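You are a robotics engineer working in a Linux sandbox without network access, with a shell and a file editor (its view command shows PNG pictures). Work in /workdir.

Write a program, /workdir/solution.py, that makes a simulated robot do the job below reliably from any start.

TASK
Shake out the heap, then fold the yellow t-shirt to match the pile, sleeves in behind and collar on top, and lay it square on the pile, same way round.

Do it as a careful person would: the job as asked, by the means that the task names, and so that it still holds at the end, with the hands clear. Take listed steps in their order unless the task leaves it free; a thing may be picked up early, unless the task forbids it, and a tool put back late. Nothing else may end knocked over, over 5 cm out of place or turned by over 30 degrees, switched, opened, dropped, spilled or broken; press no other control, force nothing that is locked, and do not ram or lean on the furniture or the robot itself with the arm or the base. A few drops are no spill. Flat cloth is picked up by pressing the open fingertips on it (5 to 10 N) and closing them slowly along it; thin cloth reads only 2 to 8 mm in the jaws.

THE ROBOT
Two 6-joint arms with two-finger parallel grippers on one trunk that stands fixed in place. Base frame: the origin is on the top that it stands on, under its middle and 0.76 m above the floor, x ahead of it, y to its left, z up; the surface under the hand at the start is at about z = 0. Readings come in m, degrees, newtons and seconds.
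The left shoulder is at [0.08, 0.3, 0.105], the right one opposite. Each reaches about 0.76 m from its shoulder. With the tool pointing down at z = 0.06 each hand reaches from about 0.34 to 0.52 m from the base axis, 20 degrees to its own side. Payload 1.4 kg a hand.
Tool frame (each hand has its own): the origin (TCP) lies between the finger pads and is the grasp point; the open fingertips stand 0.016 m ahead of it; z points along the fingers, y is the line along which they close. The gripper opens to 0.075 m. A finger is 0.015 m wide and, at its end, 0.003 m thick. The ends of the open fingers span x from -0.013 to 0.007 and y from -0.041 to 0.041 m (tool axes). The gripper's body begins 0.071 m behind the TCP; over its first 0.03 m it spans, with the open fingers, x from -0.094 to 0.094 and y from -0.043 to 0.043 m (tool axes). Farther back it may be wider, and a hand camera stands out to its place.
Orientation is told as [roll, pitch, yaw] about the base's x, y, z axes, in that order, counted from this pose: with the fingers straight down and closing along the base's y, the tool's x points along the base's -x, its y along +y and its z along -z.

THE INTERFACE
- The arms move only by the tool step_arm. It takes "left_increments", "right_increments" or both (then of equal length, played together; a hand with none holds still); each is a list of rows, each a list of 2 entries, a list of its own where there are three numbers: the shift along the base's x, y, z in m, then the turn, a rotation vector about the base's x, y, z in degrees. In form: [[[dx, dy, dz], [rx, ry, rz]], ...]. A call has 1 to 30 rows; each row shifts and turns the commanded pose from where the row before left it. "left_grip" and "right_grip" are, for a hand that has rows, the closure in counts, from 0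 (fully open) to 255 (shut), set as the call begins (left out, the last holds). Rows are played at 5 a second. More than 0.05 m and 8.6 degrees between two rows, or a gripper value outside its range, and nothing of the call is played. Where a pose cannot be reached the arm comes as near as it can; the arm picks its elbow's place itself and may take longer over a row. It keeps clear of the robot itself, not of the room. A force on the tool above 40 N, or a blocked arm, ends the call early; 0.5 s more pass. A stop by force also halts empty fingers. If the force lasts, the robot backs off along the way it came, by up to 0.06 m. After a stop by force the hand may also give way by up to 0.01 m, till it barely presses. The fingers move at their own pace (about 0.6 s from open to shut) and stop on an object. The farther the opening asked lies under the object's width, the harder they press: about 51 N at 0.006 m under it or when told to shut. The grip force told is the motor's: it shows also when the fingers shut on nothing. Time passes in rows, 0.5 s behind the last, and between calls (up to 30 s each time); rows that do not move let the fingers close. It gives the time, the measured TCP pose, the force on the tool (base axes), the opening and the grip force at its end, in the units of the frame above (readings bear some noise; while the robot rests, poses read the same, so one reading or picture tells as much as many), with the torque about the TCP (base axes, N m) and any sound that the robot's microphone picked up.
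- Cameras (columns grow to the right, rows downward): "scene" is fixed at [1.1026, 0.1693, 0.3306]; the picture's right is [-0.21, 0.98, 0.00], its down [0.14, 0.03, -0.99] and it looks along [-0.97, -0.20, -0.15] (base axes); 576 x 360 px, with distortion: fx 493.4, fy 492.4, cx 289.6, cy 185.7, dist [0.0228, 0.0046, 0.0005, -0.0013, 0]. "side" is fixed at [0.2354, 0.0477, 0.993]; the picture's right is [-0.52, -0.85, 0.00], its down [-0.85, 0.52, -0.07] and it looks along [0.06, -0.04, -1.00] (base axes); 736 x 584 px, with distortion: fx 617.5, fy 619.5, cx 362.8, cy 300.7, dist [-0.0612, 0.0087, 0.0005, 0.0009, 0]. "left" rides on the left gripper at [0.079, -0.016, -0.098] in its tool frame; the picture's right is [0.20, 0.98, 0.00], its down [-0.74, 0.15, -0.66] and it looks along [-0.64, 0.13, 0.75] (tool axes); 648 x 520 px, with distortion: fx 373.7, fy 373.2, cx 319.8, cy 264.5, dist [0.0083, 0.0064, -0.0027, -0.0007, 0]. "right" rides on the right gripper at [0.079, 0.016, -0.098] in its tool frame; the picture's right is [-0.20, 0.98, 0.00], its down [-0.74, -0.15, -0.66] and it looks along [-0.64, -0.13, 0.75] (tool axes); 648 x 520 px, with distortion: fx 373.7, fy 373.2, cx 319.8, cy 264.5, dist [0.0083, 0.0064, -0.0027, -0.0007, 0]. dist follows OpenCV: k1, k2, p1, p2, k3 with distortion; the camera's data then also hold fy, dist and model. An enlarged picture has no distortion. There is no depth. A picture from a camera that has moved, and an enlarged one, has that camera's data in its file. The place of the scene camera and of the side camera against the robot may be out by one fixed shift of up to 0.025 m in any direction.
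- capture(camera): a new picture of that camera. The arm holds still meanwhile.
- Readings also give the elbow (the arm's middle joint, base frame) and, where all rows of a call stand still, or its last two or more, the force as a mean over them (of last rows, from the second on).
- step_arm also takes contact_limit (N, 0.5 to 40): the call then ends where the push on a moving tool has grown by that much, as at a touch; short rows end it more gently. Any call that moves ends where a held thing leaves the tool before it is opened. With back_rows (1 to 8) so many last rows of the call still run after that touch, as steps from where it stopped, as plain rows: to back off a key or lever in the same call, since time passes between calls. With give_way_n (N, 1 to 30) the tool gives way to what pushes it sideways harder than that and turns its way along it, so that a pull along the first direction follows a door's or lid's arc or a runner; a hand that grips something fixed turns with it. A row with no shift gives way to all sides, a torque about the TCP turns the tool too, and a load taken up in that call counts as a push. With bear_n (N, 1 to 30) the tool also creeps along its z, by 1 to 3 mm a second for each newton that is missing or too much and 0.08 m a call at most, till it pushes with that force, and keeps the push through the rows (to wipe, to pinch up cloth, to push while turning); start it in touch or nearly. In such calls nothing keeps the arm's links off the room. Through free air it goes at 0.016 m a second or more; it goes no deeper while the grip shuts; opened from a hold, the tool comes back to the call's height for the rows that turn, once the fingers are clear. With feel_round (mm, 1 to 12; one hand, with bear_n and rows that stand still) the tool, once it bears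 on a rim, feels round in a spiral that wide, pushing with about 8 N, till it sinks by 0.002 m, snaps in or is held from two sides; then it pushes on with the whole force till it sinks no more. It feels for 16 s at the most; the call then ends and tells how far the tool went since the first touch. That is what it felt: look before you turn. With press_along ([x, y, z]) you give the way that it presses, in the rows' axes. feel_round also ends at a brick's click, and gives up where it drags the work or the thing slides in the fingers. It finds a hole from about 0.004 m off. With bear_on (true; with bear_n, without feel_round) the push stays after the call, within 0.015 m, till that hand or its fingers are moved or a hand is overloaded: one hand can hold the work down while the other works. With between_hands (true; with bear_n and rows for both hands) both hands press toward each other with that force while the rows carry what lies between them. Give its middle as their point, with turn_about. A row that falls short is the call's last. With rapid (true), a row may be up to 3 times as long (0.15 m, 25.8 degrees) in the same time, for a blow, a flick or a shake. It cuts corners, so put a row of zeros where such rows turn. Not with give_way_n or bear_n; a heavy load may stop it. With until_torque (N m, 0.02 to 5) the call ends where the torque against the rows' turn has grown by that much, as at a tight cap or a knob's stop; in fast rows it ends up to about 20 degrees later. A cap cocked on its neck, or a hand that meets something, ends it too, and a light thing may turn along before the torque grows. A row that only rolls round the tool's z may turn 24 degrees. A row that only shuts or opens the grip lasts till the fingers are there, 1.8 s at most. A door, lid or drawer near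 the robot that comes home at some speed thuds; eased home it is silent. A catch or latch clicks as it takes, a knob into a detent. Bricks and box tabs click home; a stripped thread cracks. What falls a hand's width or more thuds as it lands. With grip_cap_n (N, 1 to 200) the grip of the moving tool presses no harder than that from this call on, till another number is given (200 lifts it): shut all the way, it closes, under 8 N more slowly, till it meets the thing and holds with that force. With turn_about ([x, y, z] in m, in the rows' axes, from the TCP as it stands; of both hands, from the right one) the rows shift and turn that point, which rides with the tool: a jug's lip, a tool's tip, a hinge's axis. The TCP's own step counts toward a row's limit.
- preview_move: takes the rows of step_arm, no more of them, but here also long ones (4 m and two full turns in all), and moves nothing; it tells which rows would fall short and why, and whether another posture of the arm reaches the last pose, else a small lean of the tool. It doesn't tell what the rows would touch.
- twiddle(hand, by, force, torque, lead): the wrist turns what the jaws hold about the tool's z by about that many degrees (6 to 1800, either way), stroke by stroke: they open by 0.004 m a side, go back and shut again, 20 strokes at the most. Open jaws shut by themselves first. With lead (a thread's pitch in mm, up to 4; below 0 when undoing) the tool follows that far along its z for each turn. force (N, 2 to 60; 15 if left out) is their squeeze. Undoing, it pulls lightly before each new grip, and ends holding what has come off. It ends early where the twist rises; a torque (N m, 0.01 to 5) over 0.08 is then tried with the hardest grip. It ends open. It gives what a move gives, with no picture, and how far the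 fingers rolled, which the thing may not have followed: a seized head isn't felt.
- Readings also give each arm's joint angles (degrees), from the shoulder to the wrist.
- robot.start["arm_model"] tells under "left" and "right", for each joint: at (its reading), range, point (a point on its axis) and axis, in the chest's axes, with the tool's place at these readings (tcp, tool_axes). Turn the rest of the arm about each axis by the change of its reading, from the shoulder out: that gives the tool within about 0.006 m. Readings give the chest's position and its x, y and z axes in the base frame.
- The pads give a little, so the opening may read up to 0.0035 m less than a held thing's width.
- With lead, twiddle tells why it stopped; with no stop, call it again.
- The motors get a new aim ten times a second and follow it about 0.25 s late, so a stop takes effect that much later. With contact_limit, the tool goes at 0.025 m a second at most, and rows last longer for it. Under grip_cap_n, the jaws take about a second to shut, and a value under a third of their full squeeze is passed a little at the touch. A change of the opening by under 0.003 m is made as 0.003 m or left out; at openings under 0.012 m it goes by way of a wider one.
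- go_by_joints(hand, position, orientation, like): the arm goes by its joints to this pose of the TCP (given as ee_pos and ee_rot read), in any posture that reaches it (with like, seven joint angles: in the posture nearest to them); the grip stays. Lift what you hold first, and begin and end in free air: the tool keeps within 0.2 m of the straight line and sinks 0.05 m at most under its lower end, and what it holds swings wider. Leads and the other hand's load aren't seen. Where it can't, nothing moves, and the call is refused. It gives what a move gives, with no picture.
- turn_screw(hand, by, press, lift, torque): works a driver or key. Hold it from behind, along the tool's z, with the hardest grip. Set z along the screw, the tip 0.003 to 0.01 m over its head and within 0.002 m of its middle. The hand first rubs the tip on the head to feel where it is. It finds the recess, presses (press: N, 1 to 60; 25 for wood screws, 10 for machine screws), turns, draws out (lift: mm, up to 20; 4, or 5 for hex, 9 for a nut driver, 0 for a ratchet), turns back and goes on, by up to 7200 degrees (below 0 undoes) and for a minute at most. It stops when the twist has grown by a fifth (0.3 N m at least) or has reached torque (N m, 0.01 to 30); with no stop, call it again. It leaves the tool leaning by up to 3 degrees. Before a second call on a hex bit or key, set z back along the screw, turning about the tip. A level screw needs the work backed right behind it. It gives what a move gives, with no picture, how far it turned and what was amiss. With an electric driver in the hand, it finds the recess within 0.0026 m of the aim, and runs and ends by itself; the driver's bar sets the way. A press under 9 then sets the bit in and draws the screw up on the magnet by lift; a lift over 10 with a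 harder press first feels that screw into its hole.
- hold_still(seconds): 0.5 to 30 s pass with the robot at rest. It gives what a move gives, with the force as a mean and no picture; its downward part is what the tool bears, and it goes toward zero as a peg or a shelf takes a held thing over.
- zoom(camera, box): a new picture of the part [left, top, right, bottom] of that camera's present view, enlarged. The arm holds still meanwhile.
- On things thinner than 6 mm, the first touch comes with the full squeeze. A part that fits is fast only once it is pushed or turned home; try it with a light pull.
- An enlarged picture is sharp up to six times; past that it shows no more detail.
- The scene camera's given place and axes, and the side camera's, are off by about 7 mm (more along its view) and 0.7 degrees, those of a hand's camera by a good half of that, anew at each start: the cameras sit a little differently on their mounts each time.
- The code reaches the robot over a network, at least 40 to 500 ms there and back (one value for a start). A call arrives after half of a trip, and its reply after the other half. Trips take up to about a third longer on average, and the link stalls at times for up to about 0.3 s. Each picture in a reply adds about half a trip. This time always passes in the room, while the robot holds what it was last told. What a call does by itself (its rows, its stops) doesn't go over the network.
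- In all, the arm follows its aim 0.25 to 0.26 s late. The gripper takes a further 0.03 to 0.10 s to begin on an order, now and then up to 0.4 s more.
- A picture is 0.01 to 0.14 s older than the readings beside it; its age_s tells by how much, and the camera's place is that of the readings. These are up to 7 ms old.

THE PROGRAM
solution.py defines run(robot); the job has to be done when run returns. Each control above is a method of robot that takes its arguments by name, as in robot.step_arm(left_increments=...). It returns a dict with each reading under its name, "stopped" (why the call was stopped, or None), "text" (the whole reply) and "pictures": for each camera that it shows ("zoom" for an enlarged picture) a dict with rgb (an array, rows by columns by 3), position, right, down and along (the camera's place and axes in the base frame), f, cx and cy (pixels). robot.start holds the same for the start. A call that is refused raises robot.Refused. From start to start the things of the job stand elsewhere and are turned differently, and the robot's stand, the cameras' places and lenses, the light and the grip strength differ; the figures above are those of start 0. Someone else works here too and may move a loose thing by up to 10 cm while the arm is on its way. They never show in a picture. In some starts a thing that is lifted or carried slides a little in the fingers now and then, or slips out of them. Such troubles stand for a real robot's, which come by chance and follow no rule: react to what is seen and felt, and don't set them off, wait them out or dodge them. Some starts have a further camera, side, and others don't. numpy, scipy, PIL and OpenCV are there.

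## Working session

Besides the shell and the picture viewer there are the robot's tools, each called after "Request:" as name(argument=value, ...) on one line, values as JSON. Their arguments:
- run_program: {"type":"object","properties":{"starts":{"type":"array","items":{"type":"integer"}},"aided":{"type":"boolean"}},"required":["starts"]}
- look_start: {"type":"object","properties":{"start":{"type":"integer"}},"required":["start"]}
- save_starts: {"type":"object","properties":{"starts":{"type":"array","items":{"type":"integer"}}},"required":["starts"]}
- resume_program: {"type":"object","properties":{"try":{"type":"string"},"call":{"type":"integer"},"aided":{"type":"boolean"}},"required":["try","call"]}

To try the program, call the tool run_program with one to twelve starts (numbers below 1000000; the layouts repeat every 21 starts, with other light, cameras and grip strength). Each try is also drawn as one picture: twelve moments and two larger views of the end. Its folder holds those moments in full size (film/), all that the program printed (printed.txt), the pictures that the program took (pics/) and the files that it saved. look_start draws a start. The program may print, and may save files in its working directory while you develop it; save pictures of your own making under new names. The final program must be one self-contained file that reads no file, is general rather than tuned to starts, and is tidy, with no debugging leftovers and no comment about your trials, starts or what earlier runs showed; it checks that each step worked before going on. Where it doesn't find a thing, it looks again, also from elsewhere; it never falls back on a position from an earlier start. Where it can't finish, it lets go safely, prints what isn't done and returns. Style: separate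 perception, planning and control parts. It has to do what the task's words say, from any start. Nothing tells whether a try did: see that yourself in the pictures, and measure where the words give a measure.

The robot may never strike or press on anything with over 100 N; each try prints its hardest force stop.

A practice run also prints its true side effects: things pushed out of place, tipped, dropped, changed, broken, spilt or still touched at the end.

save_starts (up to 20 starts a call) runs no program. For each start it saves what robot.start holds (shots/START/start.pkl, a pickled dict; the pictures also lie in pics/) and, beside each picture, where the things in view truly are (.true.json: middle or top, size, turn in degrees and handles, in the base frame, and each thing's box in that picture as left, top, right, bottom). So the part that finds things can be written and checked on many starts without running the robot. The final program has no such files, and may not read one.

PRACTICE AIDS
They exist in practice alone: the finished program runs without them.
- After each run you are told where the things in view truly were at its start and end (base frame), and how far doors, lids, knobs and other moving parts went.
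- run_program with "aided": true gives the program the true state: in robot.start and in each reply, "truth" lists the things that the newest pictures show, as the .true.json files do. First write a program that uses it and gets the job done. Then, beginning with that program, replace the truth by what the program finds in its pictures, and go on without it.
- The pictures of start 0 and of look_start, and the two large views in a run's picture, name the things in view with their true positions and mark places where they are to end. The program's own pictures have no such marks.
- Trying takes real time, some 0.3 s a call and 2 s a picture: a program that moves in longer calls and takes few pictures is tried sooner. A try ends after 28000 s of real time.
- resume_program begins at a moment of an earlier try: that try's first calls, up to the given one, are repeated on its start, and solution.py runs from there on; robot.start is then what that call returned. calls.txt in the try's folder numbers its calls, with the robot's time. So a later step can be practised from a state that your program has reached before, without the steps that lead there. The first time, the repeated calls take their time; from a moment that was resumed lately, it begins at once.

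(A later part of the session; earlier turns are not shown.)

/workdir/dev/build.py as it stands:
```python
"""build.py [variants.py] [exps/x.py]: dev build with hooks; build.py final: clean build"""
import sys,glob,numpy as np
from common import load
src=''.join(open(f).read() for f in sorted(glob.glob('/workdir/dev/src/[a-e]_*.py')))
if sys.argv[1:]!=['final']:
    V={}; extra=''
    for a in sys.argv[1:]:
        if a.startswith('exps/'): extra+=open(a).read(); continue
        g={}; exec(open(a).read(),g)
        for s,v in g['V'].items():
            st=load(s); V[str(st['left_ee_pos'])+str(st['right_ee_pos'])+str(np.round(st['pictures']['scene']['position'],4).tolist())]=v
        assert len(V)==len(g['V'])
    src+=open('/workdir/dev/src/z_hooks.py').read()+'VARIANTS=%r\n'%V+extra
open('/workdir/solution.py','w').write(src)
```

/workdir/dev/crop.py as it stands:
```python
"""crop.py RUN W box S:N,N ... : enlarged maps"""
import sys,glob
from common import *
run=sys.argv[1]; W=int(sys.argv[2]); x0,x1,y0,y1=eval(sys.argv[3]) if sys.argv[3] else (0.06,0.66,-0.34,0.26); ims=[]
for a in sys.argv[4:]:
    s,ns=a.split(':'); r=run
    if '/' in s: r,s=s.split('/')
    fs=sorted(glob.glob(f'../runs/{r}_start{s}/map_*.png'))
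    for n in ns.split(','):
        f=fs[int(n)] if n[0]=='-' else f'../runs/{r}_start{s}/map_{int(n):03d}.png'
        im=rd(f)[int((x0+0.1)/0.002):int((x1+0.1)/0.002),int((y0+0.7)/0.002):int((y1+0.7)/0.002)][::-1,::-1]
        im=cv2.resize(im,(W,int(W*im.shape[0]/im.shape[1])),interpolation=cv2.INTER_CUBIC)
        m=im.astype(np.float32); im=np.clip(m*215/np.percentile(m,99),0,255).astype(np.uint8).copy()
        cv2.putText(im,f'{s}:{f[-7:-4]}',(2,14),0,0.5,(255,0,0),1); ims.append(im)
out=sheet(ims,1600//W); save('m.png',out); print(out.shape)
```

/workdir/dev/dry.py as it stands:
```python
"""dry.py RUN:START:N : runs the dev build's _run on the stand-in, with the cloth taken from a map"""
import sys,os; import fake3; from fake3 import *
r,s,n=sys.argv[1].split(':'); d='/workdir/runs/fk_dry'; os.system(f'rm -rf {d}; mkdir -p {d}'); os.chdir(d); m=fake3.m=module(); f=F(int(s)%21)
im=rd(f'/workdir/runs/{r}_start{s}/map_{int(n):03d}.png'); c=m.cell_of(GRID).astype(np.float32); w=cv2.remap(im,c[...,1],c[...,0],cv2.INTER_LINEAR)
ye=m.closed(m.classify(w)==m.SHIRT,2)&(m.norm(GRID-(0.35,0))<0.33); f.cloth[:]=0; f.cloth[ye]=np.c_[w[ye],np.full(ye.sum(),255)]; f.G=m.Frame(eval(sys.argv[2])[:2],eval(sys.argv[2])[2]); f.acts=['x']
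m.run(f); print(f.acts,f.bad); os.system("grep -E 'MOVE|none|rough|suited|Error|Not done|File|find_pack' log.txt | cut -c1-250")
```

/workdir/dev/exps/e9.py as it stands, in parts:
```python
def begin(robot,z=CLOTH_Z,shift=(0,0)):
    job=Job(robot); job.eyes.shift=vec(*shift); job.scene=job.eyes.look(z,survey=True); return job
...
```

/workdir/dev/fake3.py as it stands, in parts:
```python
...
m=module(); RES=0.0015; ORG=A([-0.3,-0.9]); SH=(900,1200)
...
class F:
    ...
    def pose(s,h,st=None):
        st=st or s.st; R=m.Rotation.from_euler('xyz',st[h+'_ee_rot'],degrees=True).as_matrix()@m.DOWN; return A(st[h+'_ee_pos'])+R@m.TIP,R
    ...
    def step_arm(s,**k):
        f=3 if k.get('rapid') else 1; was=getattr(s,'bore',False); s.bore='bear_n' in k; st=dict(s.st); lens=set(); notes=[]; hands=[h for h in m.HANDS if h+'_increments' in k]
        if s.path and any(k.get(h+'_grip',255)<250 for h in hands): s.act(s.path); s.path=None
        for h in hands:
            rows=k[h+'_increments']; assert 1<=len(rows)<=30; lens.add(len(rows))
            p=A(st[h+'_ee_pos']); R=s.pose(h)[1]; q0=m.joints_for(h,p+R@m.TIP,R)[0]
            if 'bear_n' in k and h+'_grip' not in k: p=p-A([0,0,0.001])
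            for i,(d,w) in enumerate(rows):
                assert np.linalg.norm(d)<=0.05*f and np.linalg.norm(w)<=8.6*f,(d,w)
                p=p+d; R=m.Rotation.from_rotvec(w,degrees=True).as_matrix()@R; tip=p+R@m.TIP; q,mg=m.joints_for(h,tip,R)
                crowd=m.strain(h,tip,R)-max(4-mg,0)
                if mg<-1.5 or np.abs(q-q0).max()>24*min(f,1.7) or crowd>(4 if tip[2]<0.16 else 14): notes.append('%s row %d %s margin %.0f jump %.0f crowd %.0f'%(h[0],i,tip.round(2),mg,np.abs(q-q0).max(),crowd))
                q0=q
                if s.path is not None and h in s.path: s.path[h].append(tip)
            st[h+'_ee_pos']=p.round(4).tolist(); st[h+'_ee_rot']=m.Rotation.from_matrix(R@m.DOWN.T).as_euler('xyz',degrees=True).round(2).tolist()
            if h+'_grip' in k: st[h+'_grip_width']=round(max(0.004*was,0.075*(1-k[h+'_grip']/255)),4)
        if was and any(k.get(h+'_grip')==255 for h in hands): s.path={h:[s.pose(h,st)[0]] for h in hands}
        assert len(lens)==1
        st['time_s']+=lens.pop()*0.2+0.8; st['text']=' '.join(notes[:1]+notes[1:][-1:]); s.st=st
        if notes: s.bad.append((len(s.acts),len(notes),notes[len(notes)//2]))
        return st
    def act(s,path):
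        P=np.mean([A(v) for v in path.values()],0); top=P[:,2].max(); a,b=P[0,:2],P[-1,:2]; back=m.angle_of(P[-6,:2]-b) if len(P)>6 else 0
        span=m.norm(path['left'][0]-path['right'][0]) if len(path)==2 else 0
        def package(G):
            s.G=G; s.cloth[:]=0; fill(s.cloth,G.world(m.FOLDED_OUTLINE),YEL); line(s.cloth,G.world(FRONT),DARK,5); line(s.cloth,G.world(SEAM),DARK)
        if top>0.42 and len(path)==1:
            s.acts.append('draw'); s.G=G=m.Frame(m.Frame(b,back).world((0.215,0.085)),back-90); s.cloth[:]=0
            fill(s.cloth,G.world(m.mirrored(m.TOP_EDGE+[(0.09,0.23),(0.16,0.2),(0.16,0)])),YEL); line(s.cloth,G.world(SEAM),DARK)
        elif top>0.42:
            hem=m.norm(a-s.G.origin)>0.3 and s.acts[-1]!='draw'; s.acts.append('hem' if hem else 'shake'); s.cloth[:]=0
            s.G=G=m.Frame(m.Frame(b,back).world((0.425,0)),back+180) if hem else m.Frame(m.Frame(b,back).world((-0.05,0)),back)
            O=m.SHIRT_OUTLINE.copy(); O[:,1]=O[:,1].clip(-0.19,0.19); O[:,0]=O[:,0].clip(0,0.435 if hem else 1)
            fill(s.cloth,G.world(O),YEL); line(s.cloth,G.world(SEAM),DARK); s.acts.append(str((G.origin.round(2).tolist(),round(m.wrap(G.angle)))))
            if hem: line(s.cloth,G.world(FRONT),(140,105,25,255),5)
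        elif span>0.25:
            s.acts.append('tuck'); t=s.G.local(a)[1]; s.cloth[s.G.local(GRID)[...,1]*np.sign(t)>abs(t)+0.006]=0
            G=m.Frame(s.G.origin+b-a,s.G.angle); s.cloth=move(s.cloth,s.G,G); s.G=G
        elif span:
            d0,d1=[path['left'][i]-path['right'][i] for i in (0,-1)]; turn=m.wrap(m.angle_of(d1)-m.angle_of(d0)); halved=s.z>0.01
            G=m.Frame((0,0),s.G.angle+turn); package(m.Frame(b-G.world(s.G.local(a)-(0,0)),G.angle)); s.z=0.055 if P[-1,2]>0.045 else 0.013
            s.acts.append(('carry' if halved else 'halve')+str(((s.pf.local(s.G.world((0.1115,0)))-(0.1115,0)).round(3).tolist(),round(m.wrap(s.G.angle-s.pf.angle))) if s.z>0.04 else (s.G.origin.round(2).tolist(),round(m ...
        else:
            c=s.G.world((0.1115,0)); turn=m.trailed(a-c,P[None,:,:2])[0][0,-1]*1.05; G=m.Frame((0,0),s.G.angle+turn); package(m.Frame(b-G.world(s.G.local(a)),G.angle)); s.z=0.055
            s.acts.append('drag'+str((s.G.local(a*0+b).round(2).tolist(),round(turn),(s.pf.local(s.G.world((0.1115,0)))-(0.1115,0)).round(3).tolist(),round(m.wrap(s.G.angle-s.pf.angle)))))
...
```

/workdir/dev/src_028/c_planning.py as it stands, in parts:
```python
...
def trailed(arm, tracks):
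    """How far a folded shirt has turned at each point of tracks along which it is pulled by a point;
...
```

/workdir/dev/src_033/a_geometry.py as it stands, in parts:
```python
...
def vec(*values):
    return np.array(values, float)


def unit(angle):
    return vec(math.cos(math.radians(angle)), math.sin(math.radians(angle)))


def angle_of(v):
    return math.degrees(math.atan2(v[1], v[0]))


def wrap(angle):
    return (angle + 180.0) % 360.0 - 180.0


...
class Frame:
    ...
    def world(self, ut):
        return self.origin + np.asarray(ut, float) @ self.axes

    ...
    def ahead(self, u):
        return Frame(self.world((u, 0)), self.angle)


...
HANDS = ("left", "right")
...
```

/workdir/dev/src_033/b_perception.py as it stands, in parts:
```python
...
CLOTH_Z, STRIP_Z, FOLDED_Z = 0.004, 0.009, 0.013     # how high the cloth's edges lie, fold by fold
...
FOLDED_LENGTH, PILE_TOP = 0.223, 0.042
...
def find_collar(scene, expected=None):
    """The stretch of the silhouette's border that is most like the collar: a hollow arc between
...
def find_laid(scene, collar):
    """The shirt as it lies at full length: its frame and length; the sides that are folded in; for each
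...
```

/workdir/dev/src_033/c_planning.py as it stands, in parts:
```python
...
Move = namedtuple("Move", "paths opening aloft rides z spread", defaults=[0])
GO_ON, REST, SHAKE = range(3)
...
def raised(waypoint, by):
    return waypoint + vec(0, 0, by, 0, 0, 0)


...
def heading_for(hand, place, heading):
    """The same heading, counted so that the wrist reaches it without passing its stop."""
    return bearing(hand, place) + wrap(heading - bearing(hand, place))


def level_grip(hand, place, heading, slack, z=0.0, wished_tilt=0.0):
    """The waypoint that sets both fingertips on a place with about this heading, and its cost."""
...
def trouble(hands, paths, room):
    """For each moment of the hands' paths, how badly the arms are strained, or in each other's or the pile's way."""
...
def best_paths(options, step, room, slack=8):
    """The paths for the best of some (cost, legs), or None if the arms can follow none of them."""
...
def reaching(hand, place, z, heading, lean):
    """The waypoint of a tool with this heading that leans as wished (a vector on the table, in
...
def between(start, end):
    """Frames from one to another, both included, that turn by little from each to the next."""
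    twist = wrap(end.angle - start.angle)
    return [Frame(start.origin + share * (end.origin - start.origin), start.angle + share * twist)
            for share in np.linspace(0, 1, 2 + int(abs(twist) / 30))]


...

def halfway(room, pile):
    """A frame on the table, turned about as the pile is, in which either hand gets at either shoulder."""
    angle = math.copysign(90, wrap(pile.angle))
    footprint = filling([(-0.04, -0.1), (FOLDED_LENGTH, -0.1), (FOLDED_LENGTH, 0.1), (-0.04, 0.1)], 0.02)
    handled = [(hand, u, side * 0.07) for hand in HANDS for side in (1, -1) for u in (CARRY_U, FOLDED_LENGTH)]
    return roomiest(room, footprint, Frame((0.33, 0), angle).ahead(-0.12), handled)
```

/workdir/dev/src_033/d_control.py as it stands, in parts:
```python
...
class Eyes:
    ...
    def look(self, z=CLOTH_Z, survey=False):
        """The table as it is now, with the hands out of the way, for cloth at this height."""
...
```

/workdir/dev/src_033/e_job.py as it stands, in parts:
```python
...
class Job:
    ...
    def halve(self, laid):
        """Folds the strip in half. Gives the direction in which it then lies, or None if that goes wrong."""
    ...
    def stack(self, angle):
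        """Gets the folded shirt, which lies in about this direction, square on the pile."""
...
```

View /workdir/dev/out/m.png

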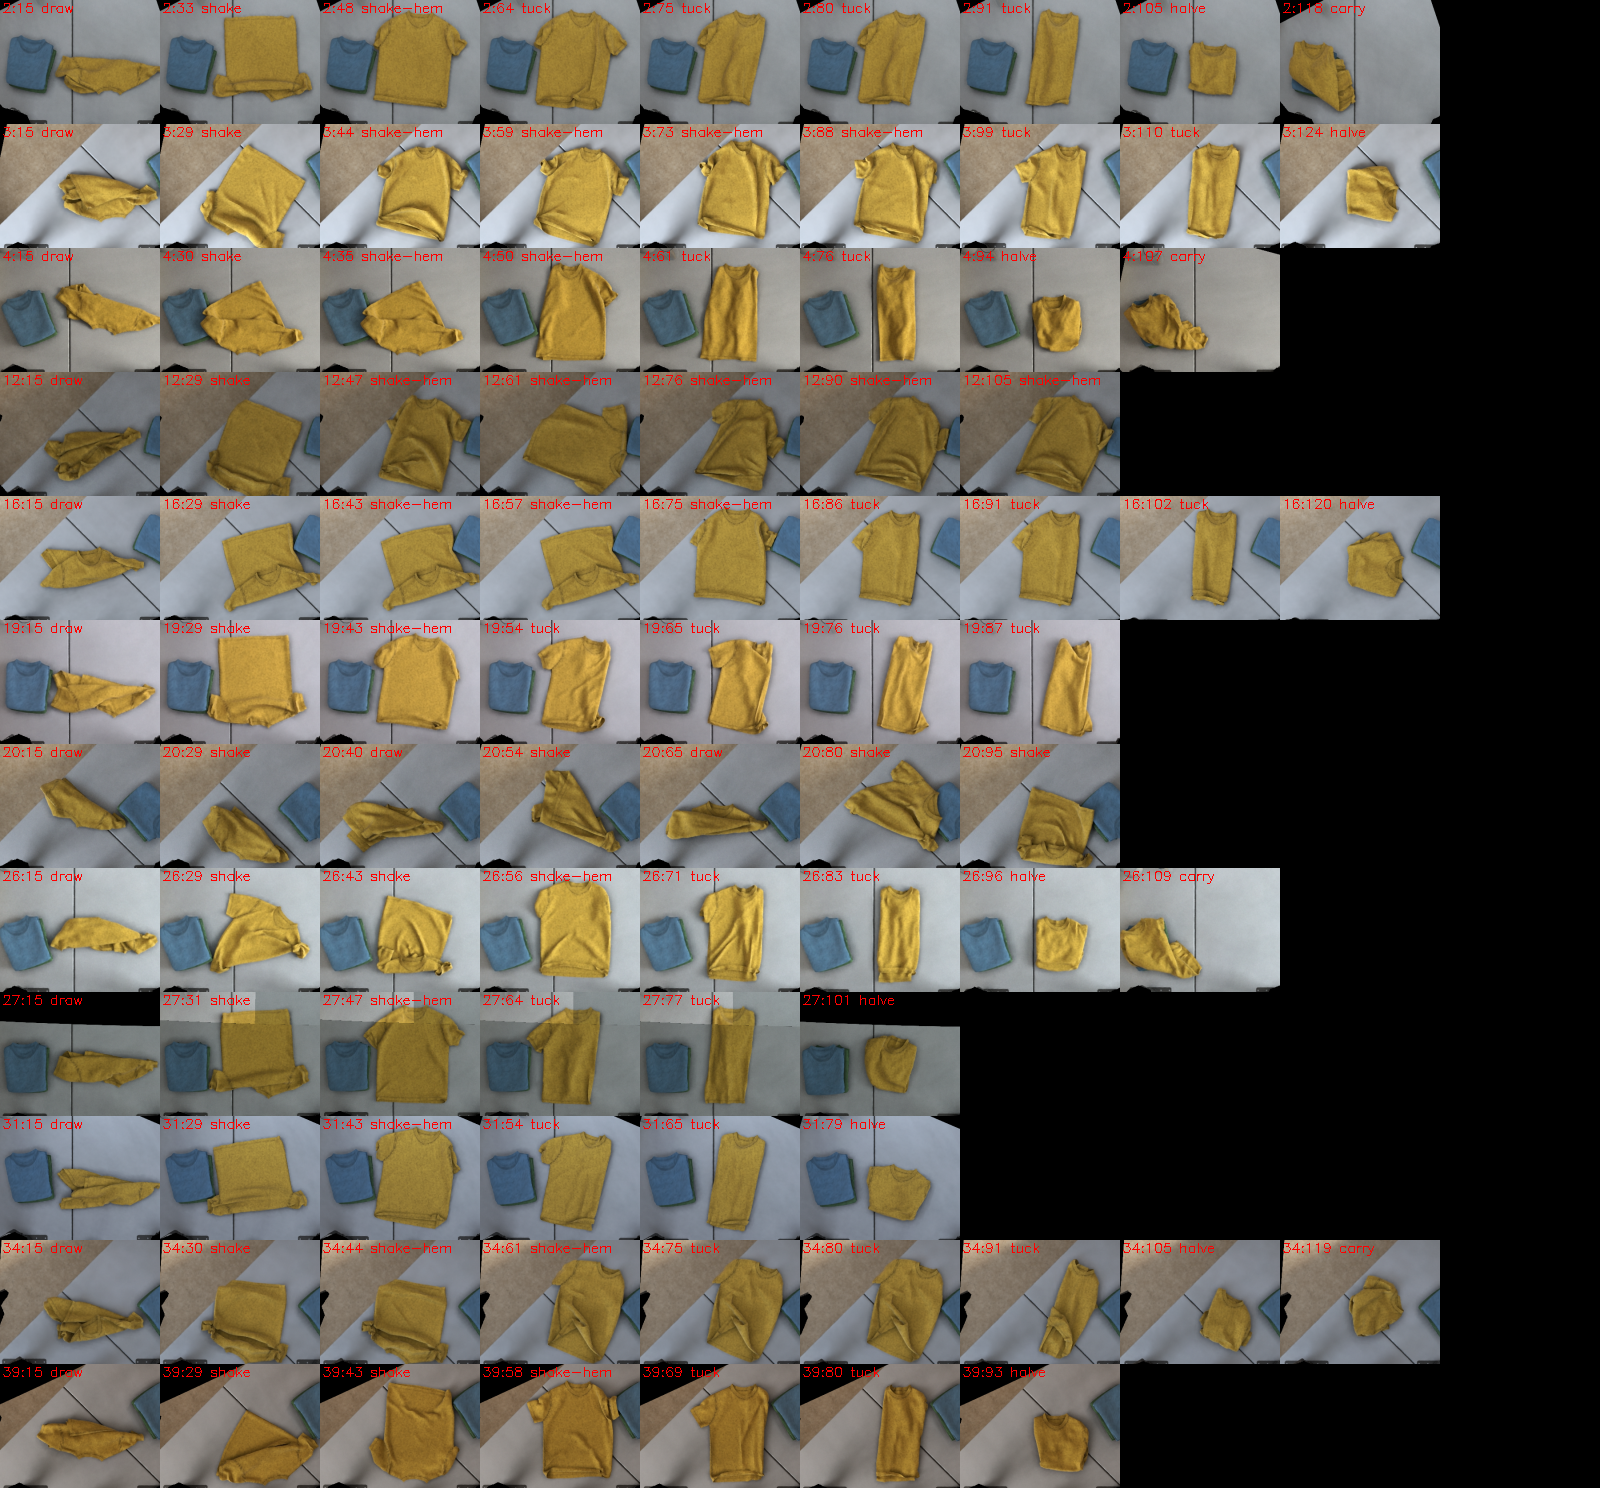

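```bash
cd /workdir/dev; python3 crop.py 029 400 "(0.08,0.62,-0.3,0.24)" 2:48 3:44,88 4:50 16:75 19:43 26:56 27:47 31:43 34:61 39:58 12:47; for s in 2 3 16 19 26 31 34 39; do echo "== $s"; awk '/MOVE shake-hem/{f=1} f&&/pinch|carry|shake  |release|find_laid/{print} /LOOK/{f=0}' ../runs/029_start$s/log.txt | grep -E "l4|carry|shake" | sed -E 's/\[[0-9]+\] //; s/t=[0-9.]+ w=[0-9]+//; s/\[[-0-9]+,[-0-9]+,[-0-9]+\] F\[[-0-9,]+\]//g' | awk '{printf "%s:%s/%s ", $1,$4,$7} END{print ""}' | sed 's/g0\.//g'; done
```

```text
(1200, 1600, 3)
== 2
pinch:0279/0279 pinch:0017/002 carry:0017/002 carry:0017/002 shake:0017/002 carry:0017/0024 
== 3
pinch:0281/0281 pinch:0019/0019 carry:0019/0018 carry:0019/0018 shake:0019/0018 carry:0018/0018 pinch:0281/0281 pinch:0034/0042 carry:0029/0018 carry:0027/0018 shake:0025/0018 carry:0022/0018 pinch:0281/0281 pinch:0019/0025 carry:0019/0021 shake:0019/0021 carry:0019/0021 pinch:0281/0281 pinch:0037/0025 carry:0033/0018 carry:0033/0018 shake:0033/0018 carry:0032/0016 
== 16
pinch:0279/0279 pinch:0027/0 pinch:0279/0279 pinch:003/0 pinch:0279/0279 pinch:0029/0 carry:0027/0025 shake:0027/0025 carry:0027/0025 
== 19
pinch:0279/0279 pinch:0029/0033 carry:0024/0024 shake:0024/0024 carry:0026/0024 
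== 26
pinch:0281/0281 pinch:0011/0027 carry:0008/0023 carry:0008/0023 carry:0008/0023 
== 31
pinch:0281/0281 pinch:0036/0022 carry:0029/0022 shake:0029/0022 carry:0029/0022 
== 34
pinch:0281/0281 pinch:0022/0 pinch:0281/0281 pinch:0/0022 pinch:0281/ pinch:0011/ carry:0007/0022 carry:0007/0022 carry:0007/0022 
== 39
pinch:0281/0281 pinch:0023/0036 carry:002/0033 carry:002/003 shake:002/0033 carry:002/0033 
```

View /workdir/dev/out/m.png

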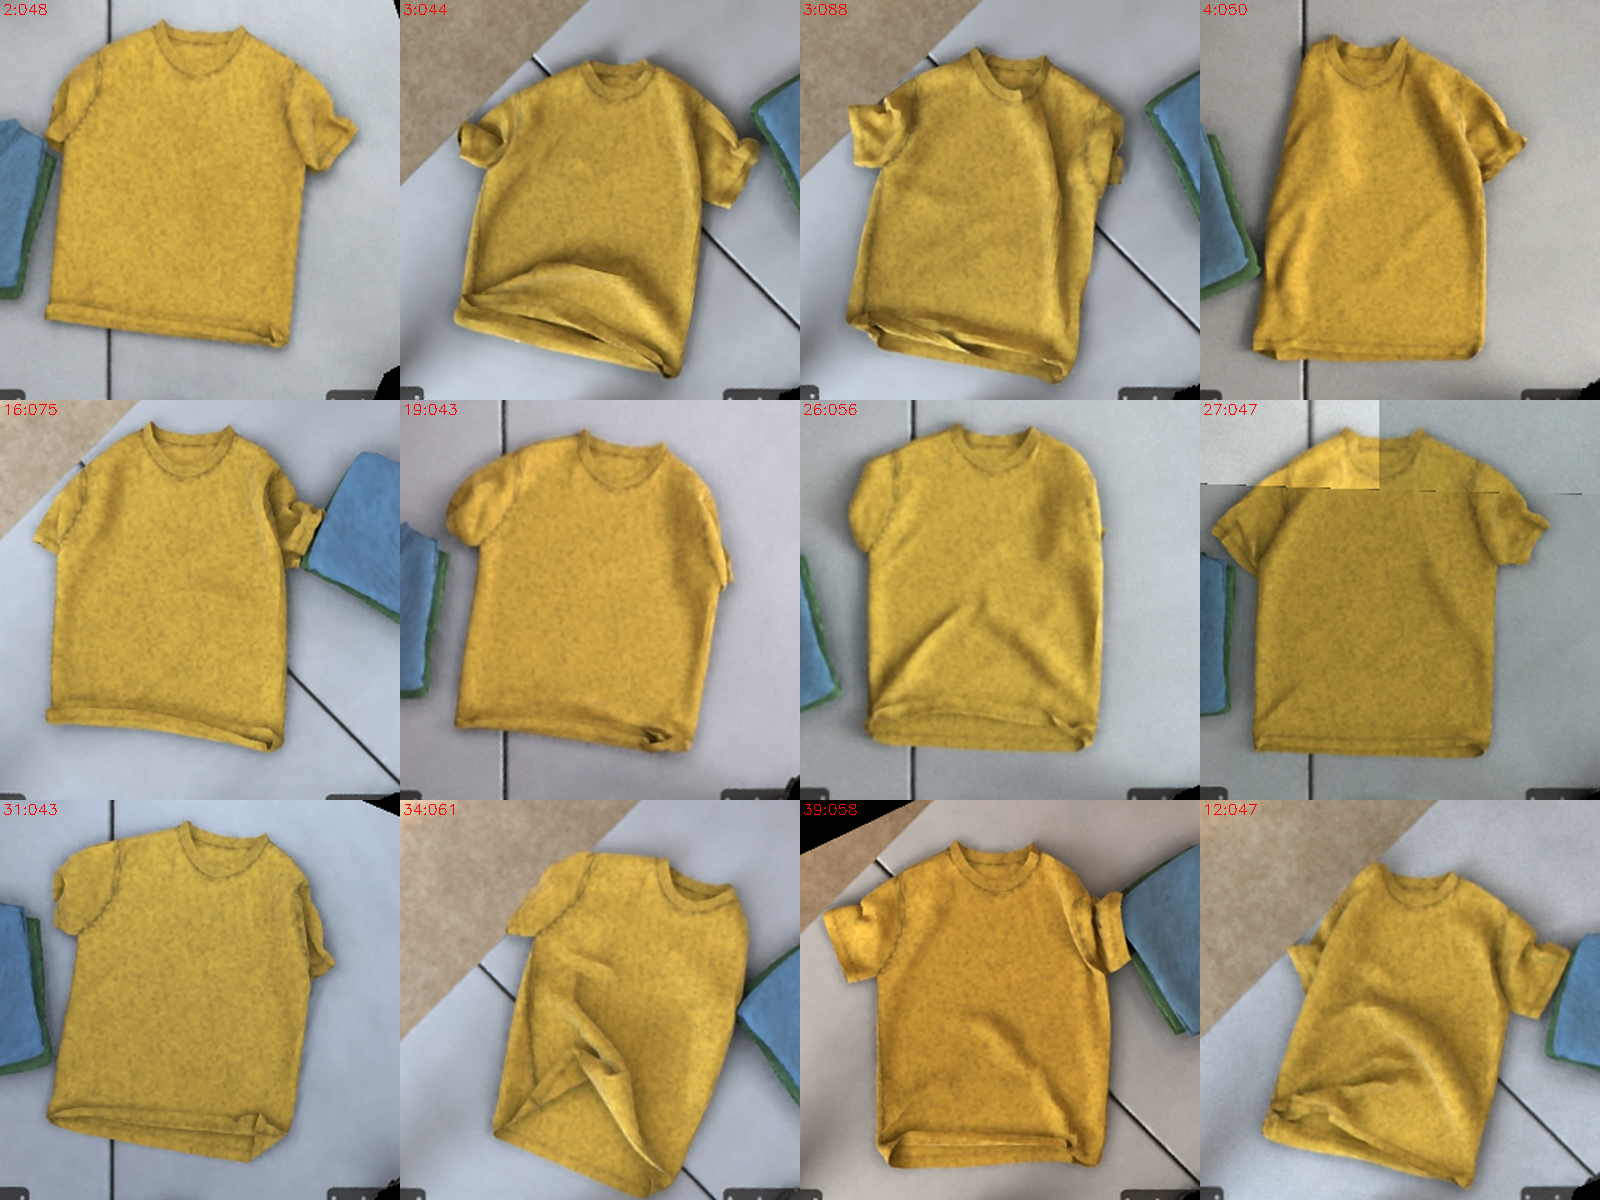

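```bash
cd /workdir/dev; python3 crop.py 029 266 "(0.08,0.62,-0.26,0.2)" 2:64,75,91 3:99,110 4:61,76 16:86,102 19:54,65,76,87 26:71,83 27:64,77 31:54,65 34:75,91 39:69,80; for s in 2 19 26 34; do echo "== $s"; awk '/MOVE tuck/{f=1} f&&/MOVE|pinch|carry|offset|find_laid/{print} /MOVE halve/{f=0}' ../runs/029_start$s/log.txt | grep -vE "l1 |g0.03" | sed -E 's/\[[0-9]+\] //; s/t=[0-9.]+ w=[0-9]+//; s/\[[-0-9]+,[-0-9]+,[-0-9]+\] F\[[-0-9,]+\]//g' | cut -c1-200; done
```

```text
(1248, 1596, 3)
== 2
    MOVE tuck   cpu 1.7 {'r': [[0.53,-0.11,0.0,-6.31,33.16,-0.01],[0.54,-0.13,0.01,-16.48,27.25,29.5]],'l': [[0.19,-0.07,0.0,-7.95,25.32,-0.08],[0.17,-0.09,0.01,-7.91,8.17,-5.22]]}
    offset_seen [[-0.004,0.002],0.0019]
    offset_seen [[0.0,-0.002],0.0023]
pinch    |l4 [0.189,-0.081,0.015]  g0.0 |r4 [0.532,-0.104,0.012]  g0.0041  
pinch    |l4 [0.198,-0.082,0.013]  g0.0  
    find_laid [([0.586,-0.044],171.3),0.4285,[],{1: 0.1335,-1: 0.108},{1: -0.0591,-1: -0.0304},0.9991]
    MOVE tuck   cpu 1.4 {'r': [[0.53,-0.12,0.0,-8.67,34.9,0.05],[0.54,-0.14,0.01,-19.75,26.3,35.49]],'l': [[0.18,-0.06,0.0,-9.02,18.17,-0.06],[0.16,-0.08,0.01,-8.38,1.59,-1.9]]}
    offset_seen [[-0.004,0.004],0.0017]
    offset_seen [[-0.002,-0.012],0.0018]
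pinch    |l4 [0.178,-0.082,0.012]  g0.002 |r4 [0.535,-0.107,0.012]  g0.0041  
carry    |l16 [0.163,-0.084,0.011]  g0.002 |r16 [0.529,-0.127,0.011]  g0.0031  
    find_laid [([0.58,-0.067],168.8),0.4037,[1],{1: 0.0058,-1: 0.1098},{1: -0.0008,-1: -0.0272},1.0]
    MOVE tuck   cpu 3.0 {'r': [[0.55,0.02,0.0,-10.08,40.97,0.04],[0.57,0.04,0.01,-0.15,35.56,7.39]],'l': [[0.23,0.08,0.0,-11.15,13.1,0.01],[0.22,0.11,0.01,-11.24,0.01,-20.02]]}
    offset_seen [[-0.026,0.048],0.0053]
    offset_seen [[0.0,-0.012],0.0013]
    find_laid [([0.58,-0.067],168.8),0.404,[1],{1: 0.0058,-1: 0.11},{1: -0.0007,-1: -0.0273},1.0]
    MOVE tuck   cpu 2.0 {'r': [[0.55,0.02,0.0,-10.08,39.17,0.02],[0.57,0.04,0.01,-0.34,35.1,7.93]],'l': [[0.23,0.08,0.0,-11.12,6.61,-0.05],[0.22,0.11,0.01,-11.21,0.0,-20.01]]}
    offset_seen [[-0.014,0.022],0.0048]
    offset_seen [[0.0,-0.012],0.0012]
pinch    |l4 [0.225,0.067,0.006]  g0.0024 |r4 [0.544,0.045,0.014]  g0.0034  
carry    |l16 [0.222,0.092,0.008]  g0.0024 |r16 [0.546,0.059,0.015]  g0.0034  
    find_laid [([0.585,-0.035],172.1),0.4073,[1,-1],{1: 0.0102,-1: 0.0107},{1: -0.001,-1: 0.0001},1.0]
    MOVE halve   cpu 1.6 {'l': [[0.37,0.06,0.0,82.2,-23.48,-0.0],[0.23,0.08,0.02,70.04,-29.02,-23.81]],'r': [[0.35,-0.07,0.0,82.03,41.1,-0.01],[0.22,-0.05,0.02,91.11,36.69,-26.93]]}
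== 19
    MOVE tuck   cpu 2.2 {'r': [[0.51,-0.13,0.0,-9.55,28.56,0.01],[0.51,-0.16,0.01,-16.33,9.05,32.7]],'l': [[0.18,-0.08,0.0,-10.69,18.81,-0.03],[0.16,-0.1,0.01,-8.51,6.73,-4.44]]}
    offset_seen [[-0.014,-0.012],0.0021]
    offset_seen [[0.006,0.004],0.0019]
pinch    |l4 [0.185,-0.075,0.008]  g0.002 |r4 [0.501,-0.143,0.006]  g0.0024  
carry    |l16 [0.167,-0.086,0.008]  g0.0018 |r16 [0.492,-0.168,0.009]  g0.0024  
    find_laid [([0.55,-0.1],168.4),0.4151,[1],{1: 0.0319,-1: 0.1493},{1: 0.0088,-1: -0.0694},0.9988]
    MOVE tuck   cpu 1.5 {'r': [[0.48,-0.14,0.0,-11.0,26.77,0.01],[0.49,-0.17,0.01,-18.25,8.69,34.14]],'l': [[0.17,-0.1,0.0,-14.78,31.66,-0.16],[0.15,-0.12,0.01,-9.67,9.95,-9.07]]}
    offset_seen [[0.004,-0.002],0.0042]
    offset_seen [[0.008,0.0],0.0036]
pinch    |l4 [0.177,-0.1,0.008]  g0.0059 |r4 [0.496,-0.141,0.007]  g0.0033  
carry    |l16 [0.16,-0.117,0.009]  g0.0031 |r16 [0.49,-0.169,0.008]  g0.0033  
    find_laid [([0.539,-0.105],171.4),0.4042,[1],{1: 0.0176,-1: 0.1168},{1: 0.012,-1: -0.0512},1.0]
    MOVE tuck   cpu 2.0 {'r': [[0.51,-0.02,0.0,-8.16,30.52,0.0],[0.52,0.0,0.01,-3.29,25.36,3.89]],'l': [[0.18,0.03,0.0,-8.47,0.99,0.01],[0.17,0.05,0.01,-8.5,0.25,-20.27]]}
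    offset_seen [[-0.01,-0.006],0.0023]
    offset_seen [[0.0,-0.002],0.0031]
pinch    |l4 [0.176,0.025,0.003]  g0.002 |r4 [0.5,-0.025,0.007]  g0.0026  
carry    |l16 [0.175,0.043,0.005]  g0.002 |r16 [0.505,-0.008,0.009]  g0.0026  
    find_laid [([0.55,-0.099],170.4),0.4185,[1],{1: 0.0372,-1: 0.0177},{1: 0.0083,-1: -0.0029},0.8408]
    MOVE tuck   cpu 1.4 {'r': [[0.49,-0.14,0.0,-9.14,29.97,0.05],[0.5,-0.17,0.01,-12.4,5.42,32.49]],'l': [[0.15,-0.11,0.0,-8.29,-4.17,-0.08],[0.14,-0.13,0.01,-7.35,9.67,-11.9]]}
    offset_seen [[-0.014,0.004],0.0035]
    offset_seen [[0.004,0.0],0.0014]
pinch    |l4 [0.155,-0.109,0.005]  g0.0059 |r4 [0.486,-0.136,0.008]  g0.0046  
carry    |l16 [0.144,-0.13,0.008]  g0.0033 |r16 [0.48,-0.161,0.009]  g0.0046  
== 26
    MOVE tuck   cpu 2.4 {'r': [[0.53,-0.1,0.0,-2.17,31.16,0.09],[0.54,-0.13,0.01,-12.63,17.69,30.94]],'l': [[0.17,-0.09,0.0,-4.3,38.95,-0.17],[0.16,-0.11,0.01,-2.14,10.55,-12.95]]}
    offset_seen [[-0.004,-0.002],0.0023]
    offset_seen [[0.002,-0.004],0.0061]
pinch    |l4 [0.18,-0.098,0.015]  g0.0 |r4 [0.534,-0.104,0.011]  g0.0019  
pinch    |l4 [0.186,-0.094,0.015]  g0.0027  
carry    |l16 [0.163,-0.102,0.016]  g0.0023 |r16 [0.532,-0.128,0.013]  g0.0019  
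    find_laid [([0.558,-0.054],178.0),0.4264,[1],{1: 0.0022,-1: 0.111},{1: 0.008,-1: -0.0653},1.0]
    MOVE tuck   cpu 2.9 {'r': [[0.52,0.03,0.0,-1.21,41.0,0.02],[0.53,0.05,0.01,1.94,29.44,6.8]],'l': [[0.16,0.04,0.0,-1.96,2.92,-0.01],[0.15,0.06,0.01,-1.84,0.11,-21.13]]}
    offset_seen [[-0.016,0.012],0.0048]
    offset_seen [[-0.004,-0.006],0.0013]
pinch    |l4 [0.157,0.028,0.007]  g0.0019 |r4 [0.507,0.044,0.014]  g0.0042  
carry    |l16 [0.15,0.05,0.009]  g0.0019 |r16 [0.505,0.055,0.015]  g0.0027  
    find_laid [([0.55,-0.037],177.8),0.4206,[1,-1],{1: 0.0088,-1: 0.0089},{1: 0.0058,-1: 0.0004},0.9983]
    MOVE halve   cpu 2.3 {'l': [[0.33,0.03,0.0,70.92,-23.39,0.02],[0.19,0.04,0.02,61.9,-30.86,-15.67]],'r': [[0.32,-0.09,0.0,-81.56,-40.36,-0.02],[0.18,-0.08,0.02,-73.77,-33.94,10.53]]}
== 34
    MOVE tuck   cpu 2.0 {'r': [[0.49,-0.08,0.0,-15.32,25.26,-0.0],[0.51,-0.06,0.01,-14.0,22.87,-2.02]],'l': [[0.15,0.01,0.0,-15.69,0.96,-0.02],[0.15,0.04,0.01,-15.77,-0.18,-21.91]]}
    offset_seen [[0.002,0.002],0.0045]
    offset_seen [[-0.014,-0.008],0.001]
pinch    |l4 [0.137,-0.001,0.005]  g0.0 |r4 [0.501,-0.079,0.006]  g0.0026  
pinch    |l4 [0.146,-0.004,0.004]  g0.0  
    find_laid [([0.515,-0.172],162.7),0.4303,[1],{1: 0.014,-1: 0.1466},{1: 0.0192,-1: -0.093},0.9927]
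    MOVE tuck   cpu 1.3 {'l': [[0.5,-0.08,0.0,-20.52,42.0,-0.02],[0.51,-0.06,0.01,9.9,28.32,-37.09]],'r': [[0.15,0.02,0.0,-20.39,-3.69,-0.01],[0.15,0.05,0.01,-0.92,9.58,24.84]]}
    offset_seen [[-0.006,-0.048],0.0069]
    offset_seen [[0.0,0.004],0.0009]
    find_laid [([0.515,-0.172],162.7),0.4304,[1],{1: 0.0135,-1: 0.1466},{1: 0.0192,-1: -0.093},0.9927]
    MOVE tuck   cpu 1.9 {'l': [[0.5,-0.08,0.0,-22.09,39.83,-0.01],[0.51,-0.06,0.01,11.55,28.66,-34.4]],'r': [[0.15,0.02,0.0,-22.03,-4.48,-0.16],[0.15,0.05,0.01,-0.05,2.15,23.25]]}
    offset_seen [[-0.004,-0.002],0.0073]
    offset_seen [[-0.002,0.002],0.001]
pinch    |l4 [0.502,-0.088,0.011]  g0.003 |r4 [0.151,0.026,0.004]  g0.0022  
carry    |l17 [0.507,-0.071,0.017]  g0.003 |r17 [0.149,0.052,0.008]  g0.0022  
    find_laid [([0.518,-0.162],158.5),0.4238,[1,-1],{1: 0.0196,-1: 0.0},{1: 0.0249,-1: 0.0147},0.9878]
    MOVE halve   cpu 1.4 {'l': [[0.33,-0.03,0.0,68.56,-41.3,-0.01],[0.2,0.02,0.02,56.76,-44.13,-20.84]],'r': [[0.29,-0.13,0.0,68.02,29.11,0.02],[0.16,-0.08,0.02,70.38,32.67,-33.34]]}
```

View /workdir/dev/out/m.png

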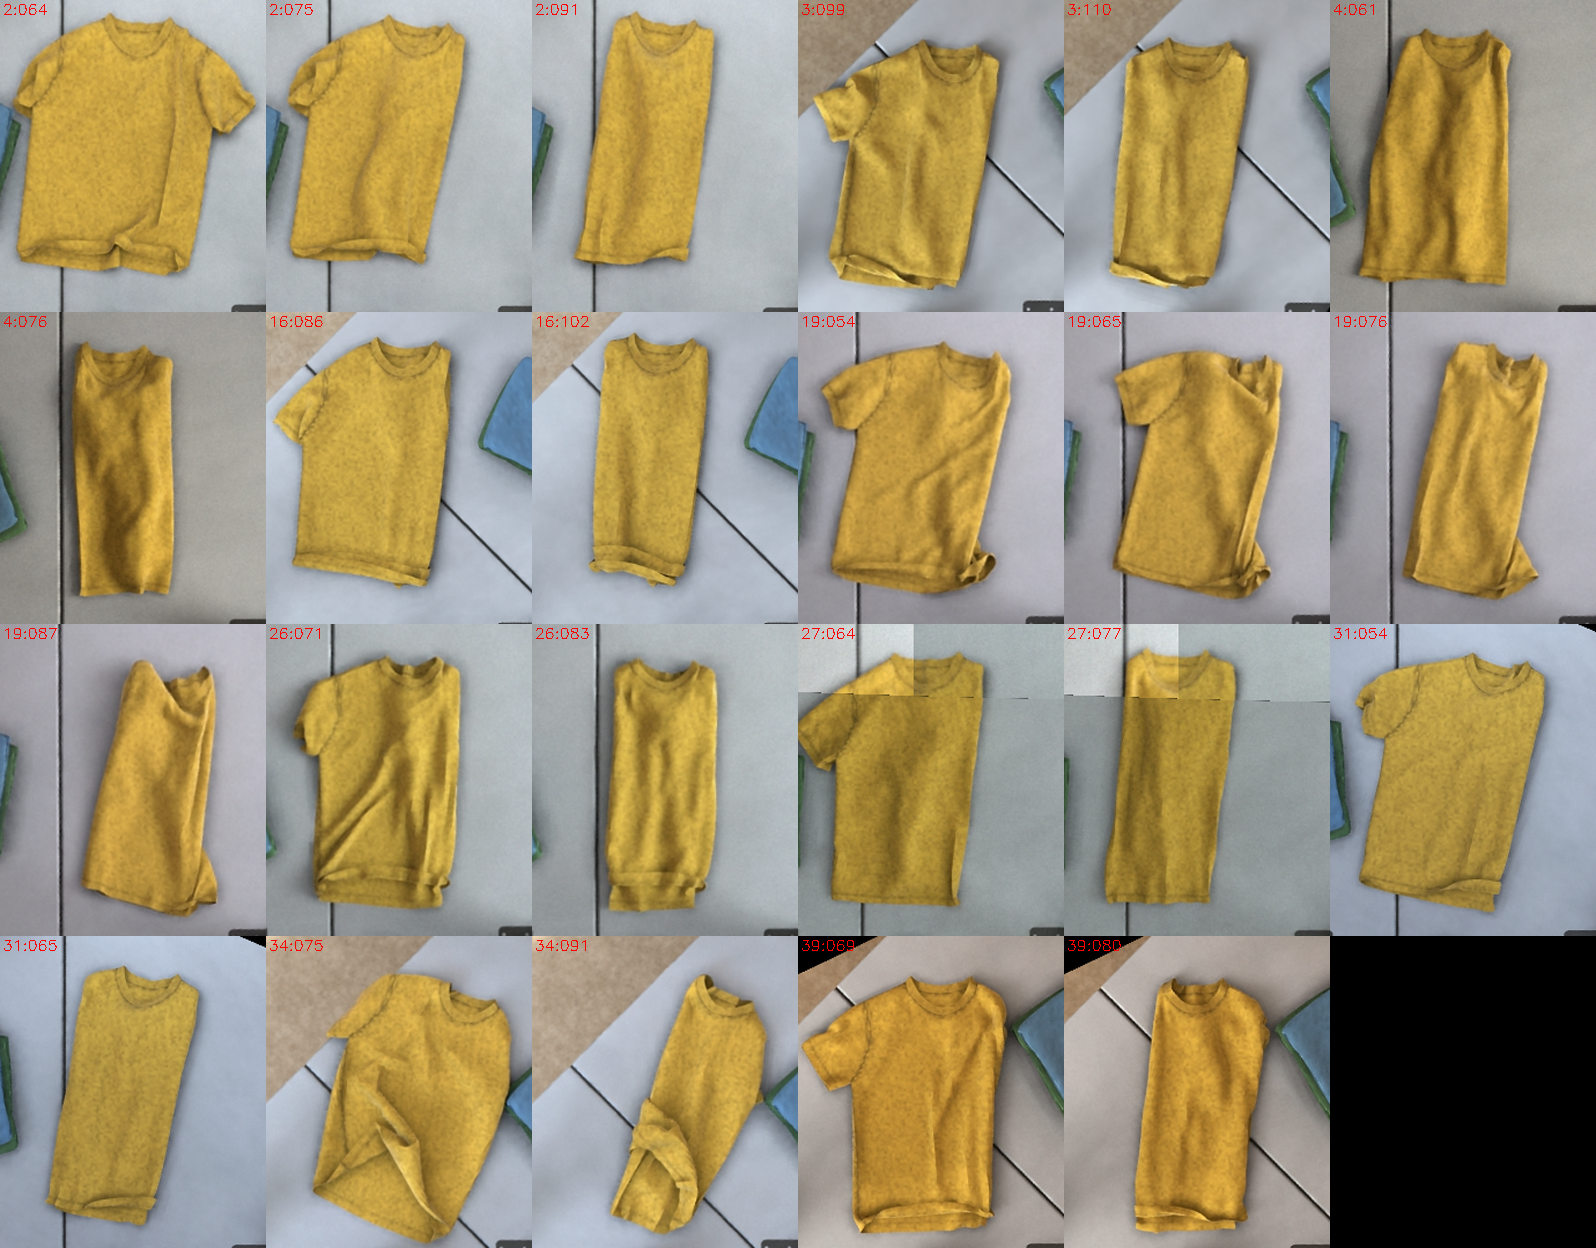

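```bash
cd /workdir/dev; python3 - <<'E'
p='src/c_planning.py'; s=open(p).read()
s=s.replace('''def halfway(room, pile):''','''BITE, BITE_INSET, BITE_SCOOP, BITE_LEAN = 0.06, 0.02, 12, 35


def plan_lift(scene, room, package, goal, floor):
    """Takes the folded shirt by the middle of its crease and draws it down, collar first, so that its
    frame comes to the goal. floor is the height of what it is laid on."""
    held = (package.length + FOLDED_LENGTH) / 2 - BITE_INSET
    source, target = package.frame.ahead(held), goal.ahead(held)
    ground, hang = PILE_TOP * (scene.z > PILE_TOP), package.length - BITE_INSET
    run = hang - 0.04
    stations = [(source.ahead(-0.03), ground + 0.09, 20)]
    stations += [(frame, max(floor, ground) + hang + 0.025, 25)
                 for frame in between(source.ahead(-0.12), target.ahead(-run))]
    stations += [(target.ahead(u), floor + z, lean) for u, z, lean in (
        (-0.9 * run, hang - 0.025, 30), (-0.4 * run, 0.5 * hang, BITE_LEAN), (-0.012, 0.045, BITE_LEAN), (0, 0.026, BITE_LEAN))]
    options = []
    for hand, turn in itertools.product(HANDS, (90, -90)):
        heading = heading_for(hand, source.origin, source.angle + turn)
        onward = [reaching(hand, frame.origin, z, heading + wrap(frame.angle - source.angle), -lean * frame.axes[0])
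                  for frame, z, lean in stations]
        grip = level_grip(hand, source.origin, heading, 5, ground, np.clip(onward[-1][4], -35, 35))[0]
        grip[5] = -BITE_SCOOP * source.axes[0] @ unit(heading + 90)
        leg = np.array([grip, raised(grip, 0.025)] + onward)
        options.append((np.sqrt(trouble([hand], leg[None], room)).mean() / 5 + abs(onward[-1][4] - grip[4]) / 20, {hand: leg}))
    paths = best_paths(options, 0.03, room, 5)
    return paths and Move(paths, BITE, REST, True, floor + FOLDED_Z)


def halfway(room, pile):''')
open(p,'w').write(s)
E
cat > exps/r.py <<'E'
def _run(robot):
    global LAY_TRIES, plan_carry
    LAY_TRIES=1; plan_carry=plan_lift
    job=begin(robot,STRIP_Z,shift=(0.002,0.007))
    laid=find_laid(job.scene,find_collar(job.scene))
    job.stack(job.halve(laid))
E
python3 - <<'E'
p='/workdir/dev/fake3.py'; s=open(p).read()
s=s.replace("c=s.G.world((0.1115,0)); turn=m.trailed(a-c,P[None,:,:2])[0][0,-1]*1.05; G=","h=list(path)[0]; turn=m.wrap(m.angle_of(s.pose(h)[1][:2,1])-s.y0); G=")
s=s.replace("s.path={h:[s.pose(h,st)[0]] for h in hands}","s.path={h:[s.pose(h,st)[0]] for h in hands}; s.y0=m.angle_of(s.pose(hands[0],st)[1][:2,1])")
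s=s.replace("G.angle)); s.z=0.055\n","G.angle)); s.z=0.055 if P[-1,2]>0.045 else 0.013\n")
open(p,'w').write(s)
E
python3 build.py exps/r.py; python3 dry.py 028:47:3 "(0.586,0.003,180)" 2>&1 | tail -20
```

```text
  File "/workdir/solution.py", line 1664, in run
  File "/workdir/solution.py", line 1672, in _run
NameError: name 'begin' is not defined
['x'] []
```

```bash
cd /workdir/dev; cat > exps/r.py <<'E'
def begin(robot,z=CLOTH_Z,shift=(0,0)):
    job=Job(robot); job.eyes.shift=vec(*shift); job.scene=job.eyes.look(z,survey=True); return job
def _run(robot):
    global LAY_TRIES, plan_carry
    LAY_TRIES=1; plan_carry=plan_lift
    job=begin(robot,STRIP_Z,shift=(0.002,0.007))
    laid=find_laid(job.scene,find_collar(job.scene))
    job.stack(job.halve(laid))
E
python3 build.py exps/r.py; python3 dry.py 028:47:3 "(0.586,0.003,180)" 2>&1 | tail -20; grep -E "carry|release|pinch" /workdir/runs/fk_dry/log.txt | tail -8 | cut -c1-200
```

```text
    suited (['left','right'],0.2685)
    MOVE halve   cpu 3.1 {'l': [[0.35,0.07,0.0,89.41,-36.7,-0.04],[0.28,0.07,0.02,73.36,-29.47,-22.79]],'r': [[0.35,-0.03,0.0,-85.33,-37.51,0.01],[0.28,-0.03,0.02,-71.63,-37.07,15.44]]}
    find_package [([0.508,0.012],-179.8),0.2184,0.184,0.0009,True]
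    suited (['right'],0.0025)
    MOVE lift   cpu 0.8 {'r': [[0.31,0.01,0.0,90.18,14.0,-12.0],[0.21,0.28,0.07,117.1,17.55,-50.35]]}
    find_package [([0.409,0.31],-170.2),0.2187,0.1835,0.0007,True]
['x', 'halve([0.52, 0.0], 180)', 'drag([0.2, 0.0], 10, [-0.001, 0.016], -10)'] []
[13] carry   t=15.8 w=3 |l18 [0.279,0.057,0.021] [-23,29,73] F[0,0,1] g0.004 |r18 [0.28,-0.04,0.021] [15,37,-72] F[-1,0,0] g0.004  
[15] release t=17.8 w=3 |l6 [0.279,0.057,0.131] [-23,29,73] F[0,0,1] g0.0259 |r6 [0.28,-0.039,0.131] [16,37,-71] F[-1,0,0] g0.0259  
[20] pinch   t=25.0 w=5 |r1 [0.312,0.004,0.014] [-12,-14,90] F[-1,0,0] g0.06  
[21] pinch   t=26.6 w=5 |r4 [0.312,0.004,0.013] [-12,-14,90] F[-1,0,0] g0.06  
[22] pinch   t=28.2 w=5 |r4 [0.312,0.004,0.005] [-12,-14,90] F[-1,0,0] g0.004  
[23] carry   t=33.4 w=5 |r22 [0.363,0.324,0.264] [-84,-34,139] F[-1,0,0] g0.004  
[25] carry   t=36.2 w=5 |r10 [0.214,0.271,0.067] [-50,-18,117] F[-1,0,0] g0.004  
[27] release t=38.2 w=5 |r6 [0.214,0.271,0.177] [-51,-18,117] F[-1,0,0] g0.0421  
```

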